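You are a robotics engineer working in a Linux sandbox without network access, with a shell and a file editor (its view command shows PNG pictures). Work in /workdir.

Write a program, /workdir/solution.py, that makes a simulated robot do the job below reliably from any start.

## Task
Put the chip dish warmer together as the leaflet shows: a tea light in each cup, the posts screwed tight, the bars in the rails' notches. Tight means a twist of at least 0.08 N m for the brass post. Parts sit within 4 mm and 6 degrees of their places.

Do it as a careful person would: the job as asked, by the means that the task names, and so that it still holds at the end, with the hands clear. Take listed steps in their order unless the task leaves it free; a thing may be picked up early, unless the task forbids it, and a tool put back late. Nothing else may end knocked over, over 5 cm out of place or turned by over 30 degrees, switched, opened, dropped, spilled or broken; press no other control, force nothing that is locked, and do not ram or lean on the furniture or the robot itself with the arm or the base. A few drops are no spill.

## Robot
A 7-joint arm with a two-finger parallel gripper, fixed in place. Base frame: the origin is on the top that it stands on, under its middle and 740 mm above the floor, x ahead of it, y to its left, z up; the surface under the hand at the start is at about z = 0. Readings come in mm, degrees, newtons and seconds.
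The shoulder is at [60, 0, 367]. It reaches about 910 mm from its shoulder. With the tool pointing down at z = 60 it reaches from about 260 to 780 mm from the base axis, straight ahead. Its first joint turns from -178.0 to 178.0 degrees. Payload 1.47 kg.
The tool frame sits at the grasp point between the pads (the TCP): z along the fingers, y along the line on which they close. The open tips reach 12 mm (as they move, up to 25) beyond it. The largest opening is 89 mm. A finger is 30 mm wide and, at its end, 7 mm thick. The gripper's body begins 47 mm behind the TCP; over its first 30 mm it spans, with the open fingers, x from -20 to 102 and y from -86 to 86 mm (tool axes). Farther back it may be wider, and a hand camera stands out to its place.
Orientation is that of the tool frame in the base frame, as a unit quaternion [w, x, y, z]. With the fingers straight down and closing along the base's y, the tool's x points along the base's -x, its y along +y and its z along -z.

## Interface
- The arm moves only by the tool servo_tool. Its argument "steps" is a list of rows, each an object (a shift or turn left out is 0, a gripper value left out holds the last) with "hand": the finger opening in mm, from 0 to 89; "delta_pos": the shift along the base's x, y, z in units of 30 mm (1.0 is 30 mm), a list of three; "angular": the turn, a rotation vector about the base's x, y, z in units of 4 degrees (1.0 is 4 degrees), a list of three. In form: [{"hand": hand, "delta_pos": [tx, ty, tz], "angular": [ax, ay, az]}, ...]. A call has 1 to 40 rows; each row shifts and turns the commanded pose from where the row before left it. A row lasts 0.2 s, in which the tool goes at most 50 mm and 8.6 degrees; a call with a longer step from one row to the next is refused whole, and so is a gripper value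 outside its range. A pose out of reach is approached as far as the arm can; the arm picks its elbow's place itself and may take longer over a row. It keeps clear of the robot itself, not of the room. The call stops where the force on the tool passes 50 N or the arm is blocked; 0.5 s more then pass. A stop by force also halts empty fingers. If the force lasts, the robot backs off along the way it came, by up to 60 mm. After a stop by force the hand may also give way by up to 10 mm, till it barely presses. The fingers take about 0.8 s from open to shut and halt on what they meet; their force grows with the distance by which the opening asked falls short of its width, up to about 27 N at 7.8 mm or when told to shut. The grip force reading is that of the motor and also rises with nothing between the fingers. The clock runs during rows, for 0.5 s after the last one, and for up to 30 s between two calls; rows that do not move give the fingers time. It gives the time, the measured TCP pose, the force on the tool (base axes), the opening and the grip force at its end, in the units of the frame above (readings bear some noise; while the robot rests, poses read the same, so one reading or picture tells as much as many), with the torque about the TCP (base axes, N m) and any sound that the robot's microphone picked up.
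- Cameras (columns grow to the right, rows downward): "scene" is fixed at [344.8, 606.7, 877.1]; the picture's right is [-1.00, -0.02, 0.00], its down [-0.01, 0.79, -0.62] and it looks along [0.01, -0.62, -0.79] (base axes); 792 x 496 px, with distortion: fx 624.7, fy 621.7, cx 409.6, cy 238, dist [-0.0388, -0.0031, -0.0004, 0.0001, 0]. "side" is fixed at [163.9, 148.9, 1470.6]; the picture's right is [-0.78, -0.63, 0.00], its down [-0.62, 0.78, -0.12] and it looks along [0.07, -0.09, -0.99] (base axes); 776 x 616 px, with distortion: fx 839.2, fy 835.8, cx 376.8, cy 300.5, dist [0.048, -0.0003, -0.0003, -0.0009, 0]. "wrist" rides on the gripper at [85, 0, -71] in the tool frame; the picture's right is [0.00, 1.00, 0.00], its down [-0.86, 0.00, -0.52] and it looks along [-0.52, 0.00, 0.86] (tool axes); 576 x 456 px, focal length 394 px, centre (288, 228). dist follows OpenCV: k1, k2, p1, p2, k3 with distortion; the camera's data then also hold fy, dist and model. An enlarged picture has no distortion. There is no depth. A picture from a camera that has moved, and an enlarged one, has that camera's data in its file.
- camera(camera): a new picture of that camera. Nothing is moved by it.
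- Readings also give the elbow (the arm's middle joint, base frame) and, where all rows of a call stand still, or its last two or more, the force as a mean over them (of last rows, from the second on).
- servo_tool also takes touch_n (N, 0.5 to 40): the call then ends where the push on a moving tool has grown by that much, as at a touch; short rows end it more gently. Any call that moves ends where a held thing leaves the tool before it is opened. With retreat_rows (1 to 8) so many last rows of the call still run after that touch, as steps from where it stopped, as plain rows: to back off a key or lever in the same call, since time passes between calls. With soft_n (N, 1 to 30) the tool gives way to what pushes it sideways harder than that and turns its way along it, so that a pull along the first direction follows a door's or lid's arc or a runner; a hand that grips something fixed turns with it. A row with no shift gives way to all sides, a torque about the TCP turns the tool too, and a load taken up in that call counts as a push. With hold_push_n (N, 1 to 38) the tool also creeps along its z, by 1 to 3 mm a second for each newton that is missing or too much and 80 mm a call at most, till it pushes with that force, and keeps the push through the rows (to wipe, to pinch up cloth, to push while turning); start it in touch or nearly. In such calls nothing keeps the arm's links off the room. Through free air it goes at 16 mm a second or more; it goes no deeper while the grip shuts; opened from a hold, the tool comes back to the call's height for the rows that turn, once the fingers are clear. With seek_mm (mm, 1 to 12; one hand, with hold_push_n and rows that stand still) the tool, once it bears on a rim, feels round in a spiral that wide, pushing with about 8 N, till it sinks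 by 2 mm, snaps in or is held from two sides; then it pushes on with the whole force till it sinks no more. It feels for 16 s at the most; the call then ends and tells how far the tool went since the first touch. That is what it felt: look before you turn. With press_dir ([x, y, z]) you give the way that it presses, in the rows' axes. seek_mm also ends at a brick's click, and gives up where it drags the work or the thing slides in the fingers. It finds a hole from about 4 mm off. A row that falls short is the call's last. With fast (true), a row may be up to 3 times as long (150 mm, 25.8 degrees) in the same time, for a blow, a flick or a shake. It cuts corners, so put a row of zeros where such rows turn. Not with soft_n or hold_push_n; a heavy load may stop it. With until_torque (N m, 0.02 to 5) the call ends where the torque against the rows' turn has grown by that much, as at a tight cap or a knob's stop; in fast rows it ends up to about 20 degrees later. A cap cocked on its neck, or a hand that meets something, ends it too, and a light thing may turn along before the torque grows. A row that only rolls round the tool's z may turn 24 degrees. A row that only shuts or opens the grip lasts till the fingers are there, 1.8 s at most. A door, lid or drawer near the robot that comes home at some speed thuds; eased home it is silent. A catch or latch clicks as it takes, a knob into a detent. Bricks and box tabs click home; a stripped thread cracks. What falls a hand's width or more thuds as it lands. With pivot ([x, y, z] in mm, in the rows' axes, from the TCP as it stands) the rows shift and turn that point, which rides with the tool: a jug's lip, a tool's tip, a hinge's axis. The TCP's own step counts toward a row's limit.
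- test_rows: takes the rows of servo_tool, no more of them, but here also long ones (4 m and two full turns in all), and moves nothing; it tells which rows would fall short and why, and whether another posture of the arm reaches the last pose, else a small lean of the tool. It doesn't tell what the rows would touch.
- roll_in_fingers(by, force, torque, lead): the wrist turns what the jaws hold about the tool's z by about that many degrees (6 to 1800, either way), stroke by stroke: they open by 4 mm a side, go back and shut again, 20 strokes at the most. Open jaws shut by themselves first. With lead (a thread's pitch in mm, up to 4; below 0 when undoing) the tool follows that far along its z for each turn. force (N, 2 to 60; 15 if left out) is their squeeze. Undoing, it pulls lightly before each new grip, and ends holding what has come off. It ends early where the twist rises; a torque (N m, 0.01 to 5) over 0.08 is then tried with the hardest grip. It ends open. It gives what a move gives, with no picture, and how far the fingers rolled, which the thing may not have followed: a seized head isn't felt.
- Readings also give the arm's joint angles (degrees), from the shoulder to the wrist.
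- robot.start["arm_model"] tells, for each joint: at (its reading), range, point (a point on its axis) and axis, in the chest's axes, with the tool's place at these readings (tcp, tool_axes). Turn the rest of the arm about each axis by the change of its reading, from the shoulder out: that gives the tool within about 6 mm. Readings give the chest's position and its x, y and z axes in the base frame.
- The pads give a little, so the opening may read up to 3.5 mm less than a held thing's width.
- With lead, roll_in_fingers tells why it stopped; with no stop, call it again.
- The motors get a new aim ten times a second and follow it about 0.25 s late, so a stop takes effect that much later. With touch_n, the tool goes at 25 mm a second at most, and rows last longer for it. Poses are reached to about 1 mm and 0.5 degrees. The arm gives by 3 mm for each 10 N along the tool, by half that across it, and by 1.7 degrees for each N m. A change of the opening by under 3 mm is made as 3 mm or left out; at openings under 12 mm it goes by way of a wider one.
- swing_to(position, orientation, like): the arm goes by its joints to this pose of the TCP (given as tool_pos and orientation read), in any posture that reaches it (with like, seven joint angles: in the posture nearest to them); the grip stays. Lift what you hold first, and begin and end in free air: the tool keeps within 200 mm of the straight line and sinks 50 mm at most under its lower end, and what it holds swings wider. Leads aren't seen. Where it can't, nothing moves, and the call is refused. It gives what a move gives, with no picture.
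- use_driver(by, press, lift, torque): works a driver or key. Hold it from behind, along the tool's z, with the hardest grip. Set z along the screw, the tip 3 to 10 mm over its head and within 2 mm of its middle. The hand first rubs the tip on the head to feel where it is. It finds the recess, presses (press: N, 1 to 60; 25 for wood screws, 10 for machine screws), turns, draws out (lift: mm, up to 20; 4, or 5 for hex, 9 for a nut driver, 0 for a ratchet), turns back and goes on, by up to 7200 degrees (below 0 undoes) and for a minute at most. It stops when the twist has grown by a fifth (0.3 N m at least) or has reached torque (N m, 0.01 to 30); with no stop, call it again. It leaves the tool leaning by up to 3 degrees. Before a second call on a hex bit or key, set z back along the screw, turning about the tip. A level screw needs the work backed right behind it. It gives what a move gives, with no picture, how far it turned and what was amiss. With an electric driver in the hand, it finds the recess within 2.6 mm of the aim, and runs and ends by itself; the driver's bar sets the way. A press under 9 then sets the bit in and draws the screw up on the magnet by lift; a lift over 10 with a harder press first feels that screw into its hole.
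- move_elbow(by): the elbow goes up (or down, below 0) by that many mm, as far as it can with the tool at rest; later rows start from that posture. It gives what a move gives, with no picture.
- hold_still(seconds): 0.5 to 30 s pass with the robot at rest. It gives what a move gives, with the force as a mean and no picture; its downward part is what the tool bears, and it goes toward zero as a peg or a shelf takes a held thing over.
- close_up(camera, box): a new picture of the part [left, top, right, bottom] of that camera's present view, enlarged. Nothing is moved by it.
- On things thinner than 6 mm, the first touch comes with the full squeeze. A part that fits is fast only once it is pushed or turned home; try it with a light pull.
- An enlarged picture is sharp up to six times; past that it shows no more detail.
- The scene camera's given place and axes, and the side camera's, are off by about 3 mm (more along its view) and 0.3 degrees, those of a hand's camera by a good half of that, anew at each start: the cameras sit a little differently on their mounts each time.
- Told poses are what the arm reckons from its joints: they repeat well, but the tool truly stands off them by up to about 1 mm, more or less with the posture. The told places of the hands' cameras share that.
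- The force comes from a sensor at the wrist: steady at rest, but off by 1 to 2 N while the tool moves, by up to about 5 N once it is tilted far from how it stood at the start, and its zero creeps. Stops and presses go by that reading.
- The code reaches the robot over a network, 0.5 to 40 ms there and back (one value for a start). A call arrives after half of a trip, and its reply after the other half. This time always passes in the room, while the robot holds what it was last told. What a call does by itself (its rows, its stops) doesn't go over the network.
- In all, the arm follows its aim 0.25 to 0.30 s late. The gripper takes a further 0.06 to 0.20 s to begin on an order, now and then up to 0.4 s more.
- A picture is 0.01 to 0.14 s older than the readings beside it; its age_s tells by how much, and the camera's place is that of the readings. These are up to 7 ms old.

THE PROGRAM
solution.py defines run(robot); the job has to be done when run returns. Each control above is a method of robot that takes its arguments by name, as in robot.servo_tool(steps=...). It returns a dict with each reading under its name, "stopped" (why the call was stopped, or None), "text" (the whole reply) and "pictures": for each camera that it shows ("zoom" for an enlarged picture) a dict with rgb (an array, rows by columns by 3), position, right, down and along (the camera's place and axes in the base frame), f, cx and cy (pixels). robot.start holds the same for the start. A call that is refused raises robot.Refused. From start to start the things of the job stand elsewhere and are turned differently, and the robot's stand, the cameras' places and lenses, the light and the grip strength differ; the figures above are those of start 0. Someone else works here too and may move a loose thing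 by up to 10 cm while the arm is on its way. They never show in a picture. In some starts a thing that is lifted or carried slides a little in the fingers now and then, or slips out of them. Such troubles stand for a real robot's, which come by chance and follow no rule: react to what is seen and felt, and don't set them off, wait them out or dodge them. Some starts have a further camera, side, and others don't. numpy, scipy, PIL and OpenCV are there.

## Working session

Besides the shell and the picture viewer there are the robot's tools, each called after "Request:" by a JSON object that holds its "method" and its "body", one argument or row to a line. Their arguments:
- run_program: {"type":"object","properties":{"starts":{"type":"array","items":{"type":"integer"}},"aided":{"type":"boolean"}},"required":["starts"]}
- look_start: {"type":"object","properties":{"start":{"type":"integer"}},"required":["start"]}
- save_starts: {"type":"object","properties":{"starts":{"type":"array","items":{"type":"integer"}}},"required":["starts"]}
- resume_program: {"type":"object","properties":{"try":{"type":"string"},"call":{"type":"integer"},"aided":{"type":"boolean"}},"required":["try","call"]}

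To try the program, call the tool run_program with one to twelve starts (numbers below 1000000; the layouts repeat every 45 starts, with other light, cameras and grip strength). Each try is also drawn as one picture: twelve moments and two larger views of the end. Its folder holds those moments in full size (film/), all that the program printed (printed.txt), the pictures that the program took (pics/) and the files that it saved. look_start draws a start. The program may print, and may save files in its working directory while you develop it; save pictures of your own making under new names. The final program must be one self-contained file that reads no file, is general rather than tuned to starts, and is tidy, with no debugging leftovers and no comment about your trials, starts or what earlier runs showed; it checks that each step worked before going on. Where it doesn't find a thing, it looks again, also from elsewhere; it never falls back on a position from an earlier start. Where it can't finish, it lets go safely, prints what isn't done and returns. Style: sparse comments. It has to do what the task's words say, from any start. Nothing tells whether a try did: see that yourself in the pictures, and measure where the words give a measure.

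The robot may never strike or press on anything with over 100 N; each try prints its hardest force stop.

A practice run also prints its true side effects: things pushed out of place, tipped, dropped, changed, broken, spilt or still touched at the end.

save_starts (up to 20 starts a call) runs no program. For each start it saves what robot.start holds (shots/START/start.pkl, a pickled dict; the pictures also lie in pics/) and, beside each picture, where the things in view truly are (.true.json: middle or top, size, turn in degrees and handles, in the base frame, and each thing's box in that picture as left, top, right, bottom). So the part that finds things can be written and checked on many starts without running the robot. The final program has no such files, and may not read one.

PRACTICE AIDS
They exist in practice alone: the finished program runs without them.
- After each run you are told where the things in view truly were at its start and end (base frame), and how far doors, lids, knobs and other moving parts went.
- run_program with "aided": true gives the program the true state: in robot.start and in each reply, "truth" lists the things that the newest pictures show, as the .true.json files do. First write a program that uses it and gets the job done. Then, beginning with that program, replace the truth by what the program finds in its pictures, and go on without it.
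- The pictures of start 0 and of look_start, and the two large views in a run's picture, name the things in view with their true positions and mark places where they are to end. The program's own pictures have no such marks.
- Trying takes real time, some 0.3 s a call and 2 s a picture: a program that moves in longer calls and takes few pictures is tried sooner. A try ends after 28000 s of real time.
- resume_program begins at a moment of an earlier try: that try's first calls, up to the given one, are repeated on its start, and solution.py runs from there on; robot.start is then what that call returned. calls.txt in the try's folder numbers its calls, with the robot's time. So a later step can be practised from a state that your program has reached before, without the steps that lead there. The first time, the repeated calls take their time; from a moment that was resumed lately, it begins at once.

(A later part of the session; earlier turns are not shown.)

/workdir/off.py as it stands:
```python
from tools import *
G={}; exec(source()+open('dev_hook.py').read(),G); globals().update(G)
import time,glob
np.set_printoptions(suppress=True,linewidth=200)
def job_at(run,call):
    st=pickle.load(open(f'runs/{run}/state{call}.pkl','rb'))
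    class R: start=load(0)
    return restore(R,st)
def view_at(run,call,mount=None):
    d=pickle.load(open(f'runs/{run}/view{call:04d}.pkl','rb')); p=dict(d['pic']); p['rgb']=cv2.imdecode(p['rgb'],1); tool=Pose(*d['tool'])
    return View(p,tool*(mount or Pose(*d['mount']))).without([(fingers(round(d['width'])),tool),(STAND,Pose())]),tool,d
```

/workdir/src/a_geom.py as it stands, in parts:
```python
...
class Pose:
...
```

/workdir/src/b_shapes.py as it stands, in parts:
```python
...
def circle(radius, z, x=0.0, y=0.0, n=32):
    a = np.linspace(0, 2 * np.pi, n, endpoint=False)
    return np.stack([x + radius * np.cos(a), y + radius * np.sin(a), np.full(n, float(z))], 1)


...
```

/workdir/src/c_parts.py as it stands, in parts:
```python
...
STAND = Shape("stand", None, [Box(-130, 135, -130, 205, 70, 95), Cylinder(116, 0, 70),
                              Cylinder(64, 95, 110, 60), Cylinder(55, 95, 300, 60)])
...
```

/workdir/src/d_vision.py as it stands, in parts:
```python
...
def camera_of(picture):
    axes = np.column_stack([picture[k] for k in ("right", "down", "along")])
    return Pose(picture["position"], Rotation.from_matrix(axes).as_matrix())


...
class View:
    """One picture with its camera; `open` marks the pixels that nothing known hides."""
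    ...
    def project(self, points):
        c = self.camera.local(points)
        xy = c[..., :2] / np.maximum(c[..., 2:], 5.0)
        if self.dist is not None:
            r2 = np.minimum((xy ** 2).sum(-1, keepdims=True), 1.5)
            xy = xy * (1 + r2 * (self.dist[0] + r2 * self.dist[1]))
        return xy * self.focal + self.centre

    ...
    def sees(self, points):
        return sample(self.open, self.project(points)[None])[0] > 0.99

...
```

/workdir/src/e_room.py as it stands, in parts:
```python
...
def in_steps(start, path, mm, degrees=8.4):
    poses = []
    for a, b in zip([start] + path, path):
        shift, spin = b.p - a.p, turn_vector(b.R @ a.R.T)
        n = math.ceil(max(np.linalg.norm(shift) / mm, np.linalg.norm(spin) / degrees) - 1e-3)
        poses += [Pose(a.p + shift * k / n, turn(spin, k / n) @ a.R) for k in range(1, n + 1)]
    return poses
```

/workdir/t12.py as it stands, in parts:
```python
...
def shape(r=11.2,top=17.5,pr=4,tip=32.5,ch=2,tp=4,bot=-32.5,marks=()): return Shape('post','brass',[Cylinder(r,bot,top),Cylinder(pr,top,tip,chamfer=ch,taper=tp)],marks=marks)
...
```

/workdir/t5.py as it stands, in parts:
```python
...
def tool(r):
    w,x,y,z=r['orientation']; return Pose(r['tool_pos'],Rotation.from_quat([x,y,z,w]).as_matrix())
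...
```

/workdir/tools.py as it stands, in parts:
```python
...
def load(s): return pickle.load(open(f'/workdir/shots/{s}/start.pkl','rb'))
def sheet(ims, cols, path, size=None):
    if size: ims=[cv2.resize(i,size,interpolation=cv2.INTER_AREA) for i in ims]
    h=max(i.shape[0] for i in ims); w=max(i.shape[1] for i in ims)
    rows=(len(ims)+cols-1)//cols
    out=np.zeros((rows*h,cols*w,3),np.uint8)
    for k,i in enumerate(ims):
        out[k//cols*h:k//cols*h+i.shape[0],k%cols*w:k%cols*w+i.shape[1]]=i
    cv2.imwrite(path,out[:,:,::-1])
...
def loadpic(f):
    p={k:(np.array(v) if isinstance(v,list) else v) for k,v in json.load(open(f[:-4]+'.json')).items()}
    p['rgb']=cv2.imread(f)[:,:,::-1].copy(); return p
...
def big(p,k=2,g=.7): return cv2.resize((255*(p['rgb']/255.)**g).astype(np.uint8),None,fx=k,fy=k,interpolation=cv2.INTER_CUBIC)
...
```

```bash
cd /workdir && cat > t24.py <<'E'
from off import *
class Chain:
    def __init__(self, start):
        model = start["arm_model"]
        self.zero, self.limits = np.array(model["at"]), np.array(model["range"])
        self.axes, self.points = np.array(model["axis"]), np.array(model["point"]) + start["chest position"]
        self.tool = Pose(np.add(model["tcp"], start["chest position"]), np.transpose(model["tool_axes"]))
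    def place(self, joints):
        R, p = np.tile(np.eye(3), (len(joints), 1, 1)), np.zeros((len(joints), 3))
        axes, points = [], []
        for axis, point, angles in zip(self.axes, self.points, np.radians(joints - self.zero).T):
            axes.append(R @ axis); points.append(R @ point + p)
            R = R @ Rotation.from_rotvec(angles[:, None] * axis).as_matrix()
            p = points[-1] - R @ point
        return np.stack(axes, 1), np.stack(points, 1), R @ self.tool.p + p, R @ self.tool.R
    def track(self, joints, poses, w=np.ones(7), damp=1e-3, L=300.):
        out=[]
        for pose in poses:
          for _ in range(2):
            axes, points, p, R = self.place(joints)
            J = np.concatenate([np.cross(axes, p[:, None] - points)/L, axes], 2)
            e = np.hstack([(pose.p - p)/L, Rotation.from_matrix(pose.R @ R.transpose(0, 2, 1)).as_rotvec()])
            Jw=J*w[:,None]
            joints = joints + np.degrees((Jw @ np.linalg.solve(J.transpose(0, 2, 1) @ Jw + damp * np.eye(6), e[..., None]))[..., 0])
          out.append(joints)
        return np.array(out)
if __name__=='__main__':
  ch=Chain(load(0)); log=pickle.load(open('runs/041_start73/log.pkl','rb'))
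  for e in log:
    if e['kind']=='move':
        P=[Pose(*x) for x in e['path']]
        t=time.time(); q=ch.track(e['q0'][None],in_steps(P[0],P[1:],25,4.3))[-1,0]; t=time.time()-t
        pl=ch.place(e['q1'][None])
        print(e['q1'].round(),(q-e['q1']).round(),'fk',np.linalg.norm(pl[2][0]-e['tool'][0]).round(1),(pl[1][0,3]-e['elbow']).round(),f'{t:.2f}',(e['st'] or '')[:20])
    else: print(e['kind'],e.get('q0'),e['q1'],e.get('elbow'))
E
python3 t24.py
```

```text
[-11. -22. -34. 168. -23.  33.  11.] [ 1. -0. -1. -0. -1.  0.  1.] fk 0.3 [ 0. -0. -0.] 0.04 
[ 23.   4.  -9. 146.   1.  30.  13.] [ 2. -0. -2.  0.  1. -0. -1.] fk 0.4 [-0.  0.  0.] 0.01 
[ -3. -23. -28. 170. -20.  33.  20.] [-2.  0.  2.  0.  2. -0. -1.] fk 0.6 [-0. -0. -0.] 0.01 
elbow [ -2.6 -23.1 -28.  169.6 -20.1  32.6  20.5] [ 37.8 -56.  -74.9 164.5 -65.9  61.3  52.7] [-95.1, -184.0, 542.1]
[ 124.  -57. -109.  109.  -62.   64.   41.] [-0.  0. -0.  0. -0. -0.  0.] fk 0.9 [ 0. -0. -1.] 0.01 
[ 51. -53. -75. 164. -64.  59.  56.] [-0.  2.  0.  0.  1. -2. -0.] fk 0.2 [0. 0. 0.] 0.01 
[ 142.  -59. -112.  109.  -33.   79.   55.] [-0. -0.  0.  0. -0.  0.  0.] fk 0.4 [-0.  0. -0.] 0.01 
[ 108.   25.  -60.  153. -105.   30.  171.] [ 2.  2. -2. -0.  0. -2.  1.] fk 0.4 [0. 1. 0.] 0.02 
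[121. -41. -96. 138. -55.  53.  34.] [-0. -0.  0.  0. -0.  0.  0.] fk 0.5 [-0.  0.  0.] 0.01 
elbow [121.  -40.9 -95.8 138.3 -55.2  52.7  34.4] [ 135.6  -11.7 -111.9  142.   -19.2   35.2    9.1] [150.0, -20.1, 650.0]
[ 117.   16. -120.  155.   25.   36.  -15.] [-1.  0.  1. -0. -0.  0.  0.] fk 0.2 [-0.  0. -0.] 0.01 
[ 80.  43. -37. 100.   1.  70. -44.] [109. -95. -89.  -4. -55.  23.  36.] fk 0.5 [ 1.  1. -0.] 0.02 
[  47.   18.  -43.  153.  102.   64. -161.] [ 1. -0. -0.  0.  0. -1. -0.] fk 0.5 [ 0. -0.  0.] 0.02 
[ 48.   3. -19. 144.   2.  33.  -3.] [ 3.  0. -3. -0. -0.  0. -0.] fk 0.5 [ 0.  0. -0.] 0.02 
[ 20. -36. -24. 175. -21.  40.  12.] [ 2. -0. -2. -0. -2.  0.  1.] fk 0.6 [-0.  0.  0.] 0.01 
elbow [ 19.9 -35.6 -23.8 174.6 -21.1  40.5  11.5] [ 56.7 -64.2 -67.4 169.8 -63.2  68.3  41.7] [-38.9, -240.1, 513.2]
[134. -50. -98. 142. -67.  55.  29.] [ 0.  0. -0. -0.  0. -0. -0.] fk 0.5 [1. 0. 0.] 0.01 
[ 132.  -39. -110.  136.  -57.   45.   79.] [-1. -0.  0.  0.  0. -0. -0.] fk 0.3 [ 1. -0. -0.] 0.02 
[ 110.   24.  -59.  154. -102.   32.  170.] [ 0.  0. -0.  0. -0. -0.  0.] fk 0.8 [ 0. -0.  0.] 0.02 
[ 152.  -62. -115.  100.  -40.   90.   39.] [-1. -1.  1. -0. -1.  1.  0.] fk 0.3 [-0.  0.  1.] 0.03 
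[120. -49. -94. 138. -62.  59.  39.] [ 0.  0. -0. -0.  0. -0. -0.] fk 0.6 [ 0. -0.  0.] 0.01 
elbow [120.3 -48.6 -93.5 137.7 -61.6  58.8  38.6] [ 139.    -9.7 -115.   142.4  -16.2   34.4    7. ] [145.0, -11.3, 651.9]
[  99.   11. -142.  155.   12.   34.  -13.] [-3.  1.  4.  0.  2.  0. -1.] fk 0.5 [ 0.  0. -0.] 0.02 
[ 145.    2. -113.  157.   27.   27. -116.] [ 10.  -1. -10.   0.  -1.  -0.   0.] fk 0.5 [-0. -0. -0.] 0.03 
[ 150.  -16. -128.  149.  -18.   16.  -38.] [-64.  35.  74.  -3.  73.  10. -53.] fk 0.9 [ 0.  0. -0.] 0.02 
[ 156.  -39. -134.  112.   -7.   69.   41.] [-93.  83.  80.  -3.  54.  18. -41.] fk 0.8 [ 0.  0. -0.] 0.02 
[121.  34. -68. 153. -96.  22. 170.] [ 45. -62. -47.   3. -14.  52. -13.] fk 0.4 [ 0.  0. -0.] 0.02 
elbow [121.1  33.7 -67.9 152.6 -95.8  22.1 169.9] [130.9  57.1 -77.2 151.7 -89.5  -0.5 173.1] [-67.0, 223.9, 515.9]
[  78.   49.  -71.  116. -124.  -60.  128.] [-0. -1.  1. -0. -1.  1.  1.] fk 0.5 [ 1. -0. -0.] 0.02 
[  28.   38. -101.  152. -128.  -51.  119.] [ 0.  0. -0.  0.  0.  0. -0.] fk 0.4 [-0.  1.  0.] 0.03 
[ -42.   74.  -81.  101. -104.  -79.  169.] [-1. -6.  5. -0. -6.  6.  2.] fk 0.4 [-0.  0.  0.] 0.02 
[-32.  84. -96.  99. -96. -95. 175.] [ 72. -14.  -3.  37. -14.  13.  24.] fk 0.3 [ 0. -0. -1.] 0.02 out of reach, approa
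swing None [  0.5 -25.5  -0.3 140.9  -0.3  64.6   0.3] None
[-53.  20. -42. 131.  36.  64.  15.] [ 0. -0. -0.  0. -0.  0.  0.] fk 0.8 [ 1. -1.  0.] 0.03 
elbow [-53.   20.3 -41.6 131.2  35.9  64.2  14.6] [-69.3  16.7 -24.8 131.8  30.   61.   19.3] [85.1, -129.1, 633.8]
[-50. -35.  -4. 170.  28.  62.  46.] [ 1.  0. -1. -0. -1.  0.  0.] fk 0.3 [-0. -0.  0.] 0.01 
[-75. -16. -27. 168. -16.  27. -43.] [ 6. -1. -8. -0. -6.  0.  4.] fk 0.8 [-1.  0. -0.] 0.02 
[-38. -31.   8. 167.   6.  44. -11.] [ 0. -0. -0.  0. -0. -0.  0.] fk 0.4 [ 0. -0.  0.] 0.01 
[-73.  -6. -33. 159.  -8.  27. -54.] [-0. -0.  0.  0. -0. -0.  0.] fk 0.5 [ 1. -0.  0.] 0.01 
[-31. -32.  13. 167.  10.  44.  -2.] [-0. -0.  0. -0. -0.  0.  0.] fk 0.5 [ 0. -0.  0.] 0.02 
elbow [-31.  -31.7  12.6 167.2  10.   44.4  -2.4] [-80.4 -61.5  63.7 162.4  57.1  70.5 -38.8] [64.8, 250.9, 527.0]
[-141.  -36.   69.  167.   40.   45.  -67.] [-0.  0.  0. -0. -0.  0. -0.] fk 0.4 [-0.  0. -0.] 0.01 
[-107.  -49.   68.  154.   43.   68.  -50.] [-0.  0. -0.  0.  0.  0. -0.] fk 0.5 [-0.  0.  0.] 0.01 
[-135.  -40.   77.  162.   38.   57.  -53.] [-0.  0. -0.  0.  0. -0. -0.] fk 0.7 [-0.  0.  0.] 0.01 
[-93. -49.  76. 144.  44.  83. -27.] [ 0.  0. -0.  0. -0. -0.  0.] fk 0.4 [-0.  0.  1.] 0.01 
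[-80. -64.  52. 161.  54.  68. -41.] [ 0.  0. -0.  0. -0. -0. -0.] fk 0.3 [ 0.  0. -0.] 0.01 
```

```bash
cd /workdir && python3 - <<'E'
from off import *
ims=[]
for s,c in ((28,'scene'),(20,'scene'),(25,'scene'),(0,'side'),(1,'scene'),(23,'scene')):
    p=load(s)['pictures'][c]; v=View(p,camera_of(p)); im=big(p,1)
    for x in (-250,-200,-150,-100):
      for y in (100,150,200):
        u=v.project(np.array([x,y,95.])); cv2.circle(im,tuple(u.astype(int).tolist()),2,(0,255,255),-1)
    for q in STAND.solids[0].corners[4:]:
        u=v.project(q); cv2.circle(im,tuple(u.astype(int).tolist()),3,(255,0,0),-1)
    ims.append(im[:496,:776])
sheet(ims,3,'v/a.png',(620,397))
E
```

```text
(no output)
```

View /workdir/v/a.png

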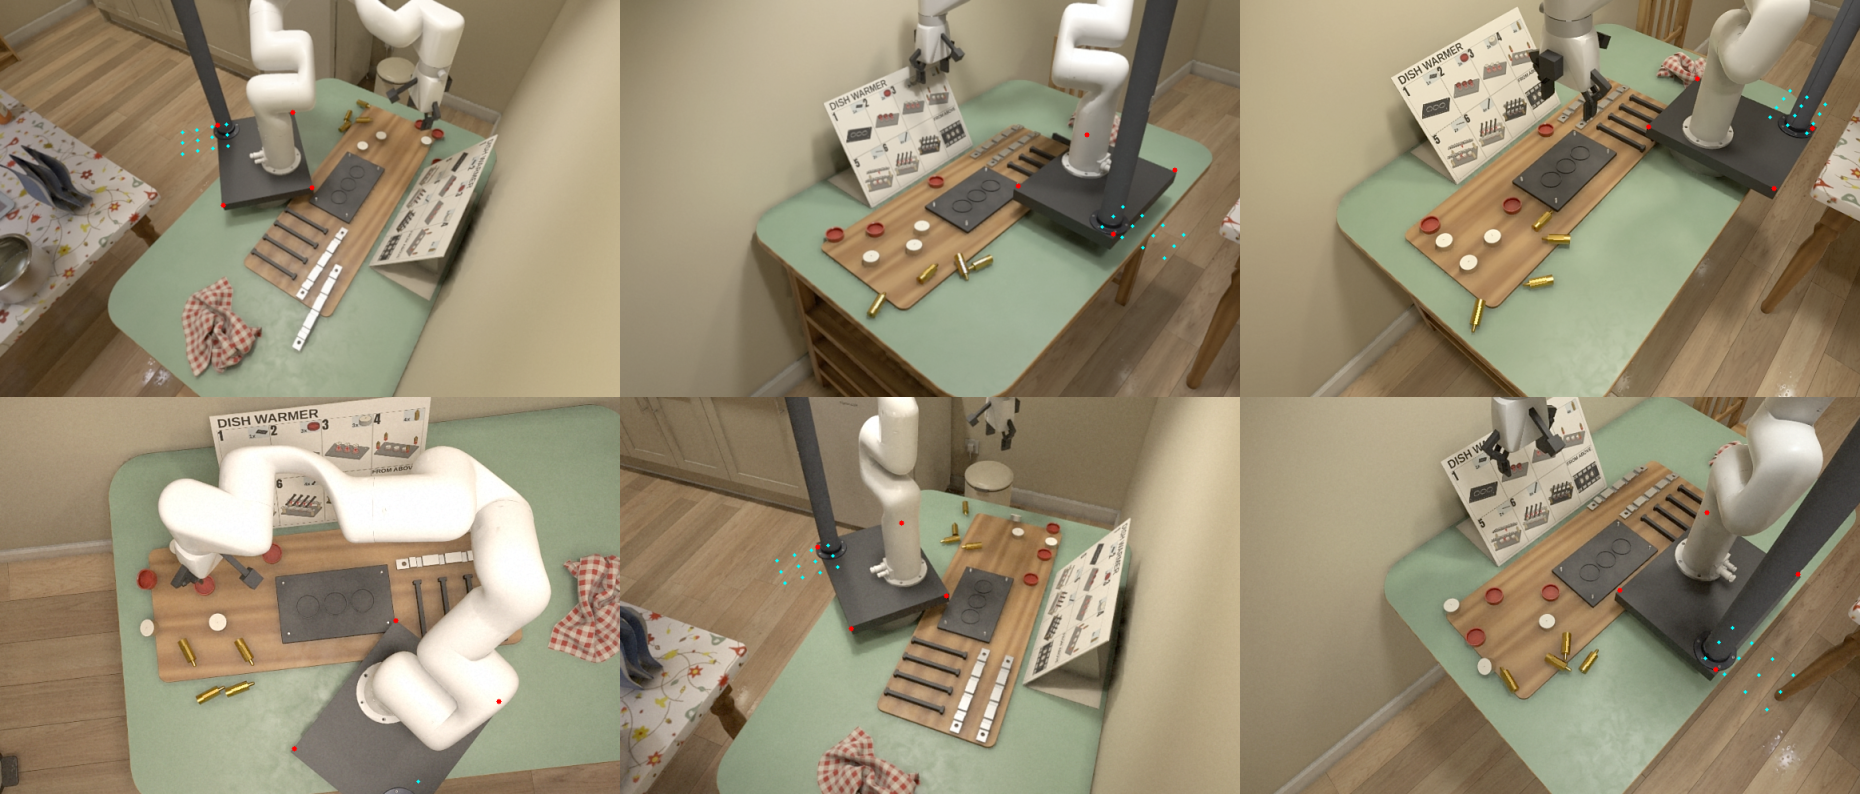

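```bash
cd /workdir && cat > t25.py <<'E'
from t24 import *
k=776/620
obs={28:((227,130),(195,0)),20:((493,219),(558,0)),1:((211,152),(179,0)),23:((476,255),(620,93))}
N=[];B=[]
for s,(a,b) in obs.items():
    p=load(s)['pictures']['scene']; n=np.cross(ray(p,a[0]*k,a[1]*k),ray(p,b[0]*k,b[1]*k)); n/=np.linalg.norm(n); N.append(n); B.append(n@p['position']); print(onz(p,a[0]*k,a[1]*k,97).round())
N=np.array(N);B=np.array(B)
for z in (95,300,600): print(z,np.linalg.lstsq(N[:,:2],B-N[:,2]*z,rcond=None)[:2])
ch=Chain(load(0))
Q=[[144,44,-68,134,63,47,-44],[140,46,-67,129,55,55,-40],[154,29,-74,150,57,34,-34],[151,40,-75,144,55,50,-34],[153,28,-74,151,54,33,-32],[-42,-68,128,159,8,-6,106],[-40,-71,131,155,50,-4,73],[143,84,-47,146,72,13,59],[130.9,57.1,-77.2,151.7,-89.5,-0.5,173.1],[119,76,-51,135,173,-4,-61],[126,50,-64,132,70,48,-53],[111,54,-80,167,91,52,-4],[-51,-76,126,154,-10,-13,120],[121,34,-68,153,-96,22,170],[124,20,-43,152,48,18,-23],[-141,-36,69,167,40,45,-67]]
ax,pt,p,R=ch.place(np.array(Q,float))
for q,a,P in zip(Q,ax,pt):
    print(q,P[2].round(),P[3].round(),P[4].round(),'j2ax',a[1].round(1),'j4ax',a[3].round(1))
E
python3 t25.py
```

```text
[-99. 171.  97.]
[-103.  161.   97.]
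[-96. 179.  97.]
[-106.  175.   97.]
95 (array([-100.9526042 ,  156.86229158]), array([33.98758505]))
300 (array([-97.83911436, 140.7394732 ]), array([422.60531329]))
600 (array([-93.28278776, 117.14510483]), array([1838.91512388]))
[144, 44, -68, 134, 63, 47, -44] [-105.  120.  578.] [-87. 167. 564.] [113. 366. 355.] j2ax [-0.6 -0.8  0. ] j4ax [-0.8  0.1 -0.6]
[140, 46, -67, 129, 55, 55, -40] [-101.  135.  571.] [-81. 182. 556.] [125. 387. 359.] j2ax [-0.6 -0.8  0. ] j4ax [-0.7  0.1 -0.7]
[154, 29, -74, 150, 57, 34, -34] [-68.  62. 623.] [-57. 113. 616.] [104. 289. 359.] j2ax [-0.4 -0.9  0. ] j4ax [-0.9  0.1 -0.5]
[151, 40, -75, 144, 55, 50, -34] [-105.   91.  592.] [-89. 141. 583.] [119. 317. 361.] j2ax [-0.5 -0.9  0. ] j4ax [-0.8  0.1 -0.6]
[153, 28, -74, 151, 54, 33, -32] [-62.  62. 626.] [-51. 113. 619.] [110. 283. 357.] j2ax [-0.5 -0.9  0. ] j4ax [-0.9  0.1 -0.5]
[-42, -68, 128, 159, 8, -6, 106] [-142.  182.  477.] [-123.  221.  447.] [147. 184. 226.] j2ax [0.7 0.7 0. ] j4ax [-0.6 -0.3 -0.7]
[-40, -71, 131, 155, 50, -4, 73] [-152.  178.  462.] [-135.  216.  430.] [135. 201. 206.] j2ax [0.6 0.8 0. ] j4ax [-0.6 -0.3 -0.7]
[143, 84, -47, 146, 72, 13, 59] [-173.  175.  398.] [-153.  208.  362.] [137. 225. 163.] j2ax [-0.6 -0.8  0. ] j4ax [-0.5 -0.5 -0.7]
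[130.9, 57.1, -77.2, 151.7, -89.5, -0.5, 173.1] [-101.  186.  526.] [-66. 224. 516.] [231. 224. 330.] j2ax [-0.8 -0.7  0. ] j4ax [-0.5  0.3 -0.8]
[119, 76, -51, 135, 173, -4, -61] [-78. 249. 438.] [-46. 275. 406.] [222. 268. 179.] j2ax [-0.9 -0.5  0. ] j4ax [-0.6 -0.1 -0.8]
[126, 50, -64, 132, 70, 48, -53] [-72. 182. 555.] [-42. 221. 538.] [207. 347. 325.] j2ax [-0.8 -0.6  0. ] j4ax [-0.7  0.2 -0.7]
[111, 54, -80, 167, 91, 52, -4] [-25. 221. 539.] [ 22. 245. 532.] [248.  74. 325.] j2ax [-0.9 -0.4  0. ] j4ax [-0.4  0.5 -0.8]
[-51, -76, 126, 154, -10, -13, 120] [-119.  221.  438.] [-91. 254. 408.] [195. 183. 216.] j2ax [0.8 0.6 0. ] j4ax [-0.6 -0.2 -0.8]
[121, 34, -68, 153, -96, 22, 170] [-24. 140. 610.] [  9. 180. 599.] [229. 217. 328.] j2ax [-0.9 -0.5  0. ] j4ax [-0.7  0.5 -0.5]
[124, 20, -43, 152, 48, 18, -23] [  4.  83. 642.] [ 14. 133. 629.] [106. 276. 322.] j2ax [-0.8 -0.6  0. ] j4ax [-1.   0.1 -0.2]
[-141, -36, 69, 167, 40, 45, -67] [194. 108. 604.] [213.  61. 615.] [ 124. -195.  391.] j2ax [ 0.6 -0.8  0. ] j4ax [ 0.8  0.2 -0.5]
```

```bash
cd /workdir && ls runs/040_start73/film runs/040_start73/pics | head -30; cat > t25.py <<'E'
from t24 import *
p=loadpic(sorted(glob.glob('runs/040_start73/pics/*scene.png'))[0]); v=View(p,camera_of(p))
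f=sorted(glob.glob('runs/040_start73/film/05*'))[0]; im=cv2.imread(f)[:,:,::-1].copy(); print(im.shape,p['rgb'].shape,p['position'])
im=cv2.resize(im,p['rgb'].shape[1::-1])
ch=Chain(load(0)); ax,pt,P,R=ch.place(np.array([[-51,-76,126,154,-10,-13,120.]]))
im0=p['rgb'].copy()
for i in (im,im0):
  for q in list(pt[0])+[P[0]]: cv2.circle(i,tuple(v.project(q).astype(int).tolist()),4,(255,0,0),-1)
  for z in range(95,700,50): cv2.circle(i,tuple(v.project(np.array([-100,172,z])).astype(int).tolist()),2,(0,255,255),-1)
sheet([im,im0],2,'v/a.png')
E
python3 t25.py
```

```text
runs/040_start73/film:
00_0s.png
01_44s.png
02_83s.png
03_108s.png
04_140s.png
05_198s.png
06_246s.png
07_344s.png
08_434s.png
09_543s.png
10_748s.png
11_796s.png

runs/040_start73/pics:
000_scene.json
000_scene.png
000_side.json
000_side.png
000_wrist.json
000_wrist.png
001_scene.json
001_scene.png
004_wrist.json
004_wrist.png
006_wrist.json
006_wrist.png
008_wrist.json
008_wrist.png
011_wrist.json
(400, 640, 3) (496, 792, 3) [1115.9  468.4  982.6]
```

View /workdir/v/a.png

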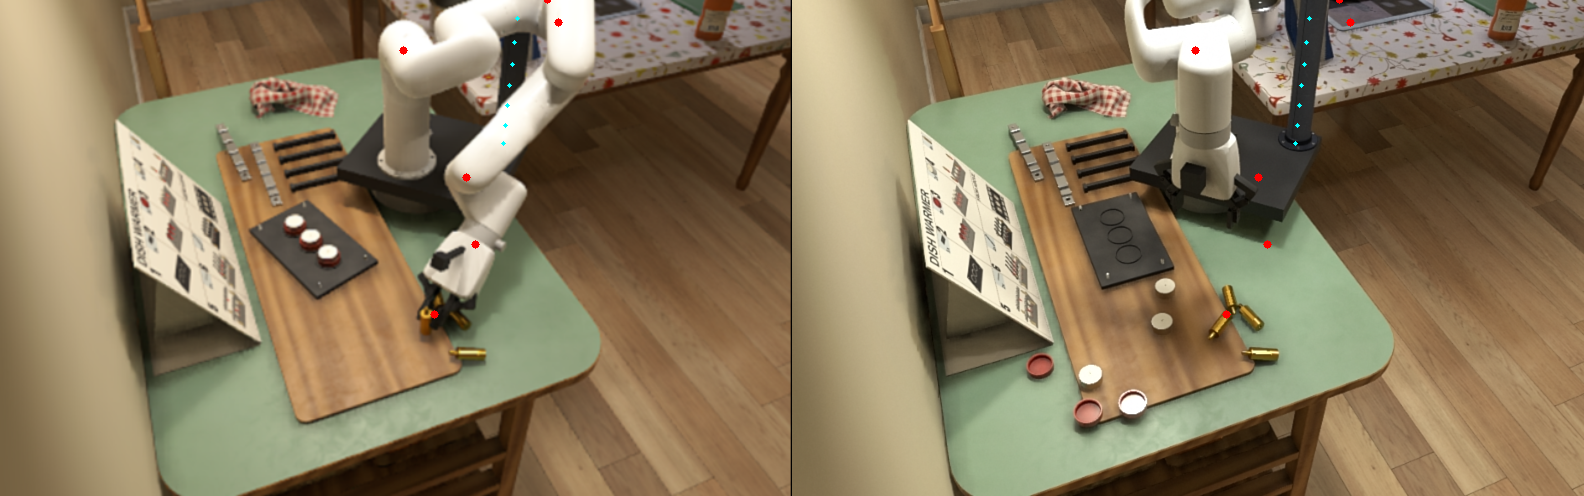

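```bash
cd /workdir && cat > t25.py <<'E'
from off import *
L=[]
for s in range(50):
  for c in ('scene','side'):
    p=load(s)['pictures'].get(c)
    if p is None: continue
    v=View(p,camera_of(p)); zs=[z for z in range(100,1400,50) if v.sees(np.array([[-100,172,z]]))[0]]
    if zs: L.append((max(zs),s,c))
L.sort(reverse=True); print(L[:10]); ims=[]
for _,s,c in L[:4]:
    p=load(s)['pictures'][c]; v=View(p,camera_of(p)); im=big(p,1)
    for z in range(100,1000,100):
        u=tuple(v.project(np.array([-100,172,z])).astype(int).tolist()); cv2.circle(im,u,2,(0,255,255),-1); cv2.putText(im,str(z),u,0,.5,(255,0,0),1)
    ims.append(im)
sheet(ims,4,'v/a.png',(460,340))
E
python3 t25.py
```

```text
[(1250, 3, 'side'), (1150, 45, 'side'), (1050, 47, 'side'), (850, 42, 'side'), (850, 21, 'side'), (800, 44, 'side'), (800, 43, 'side'), (800, 39, 'side'), (800, 6, 'side'), (750, 19, 'side')]
```

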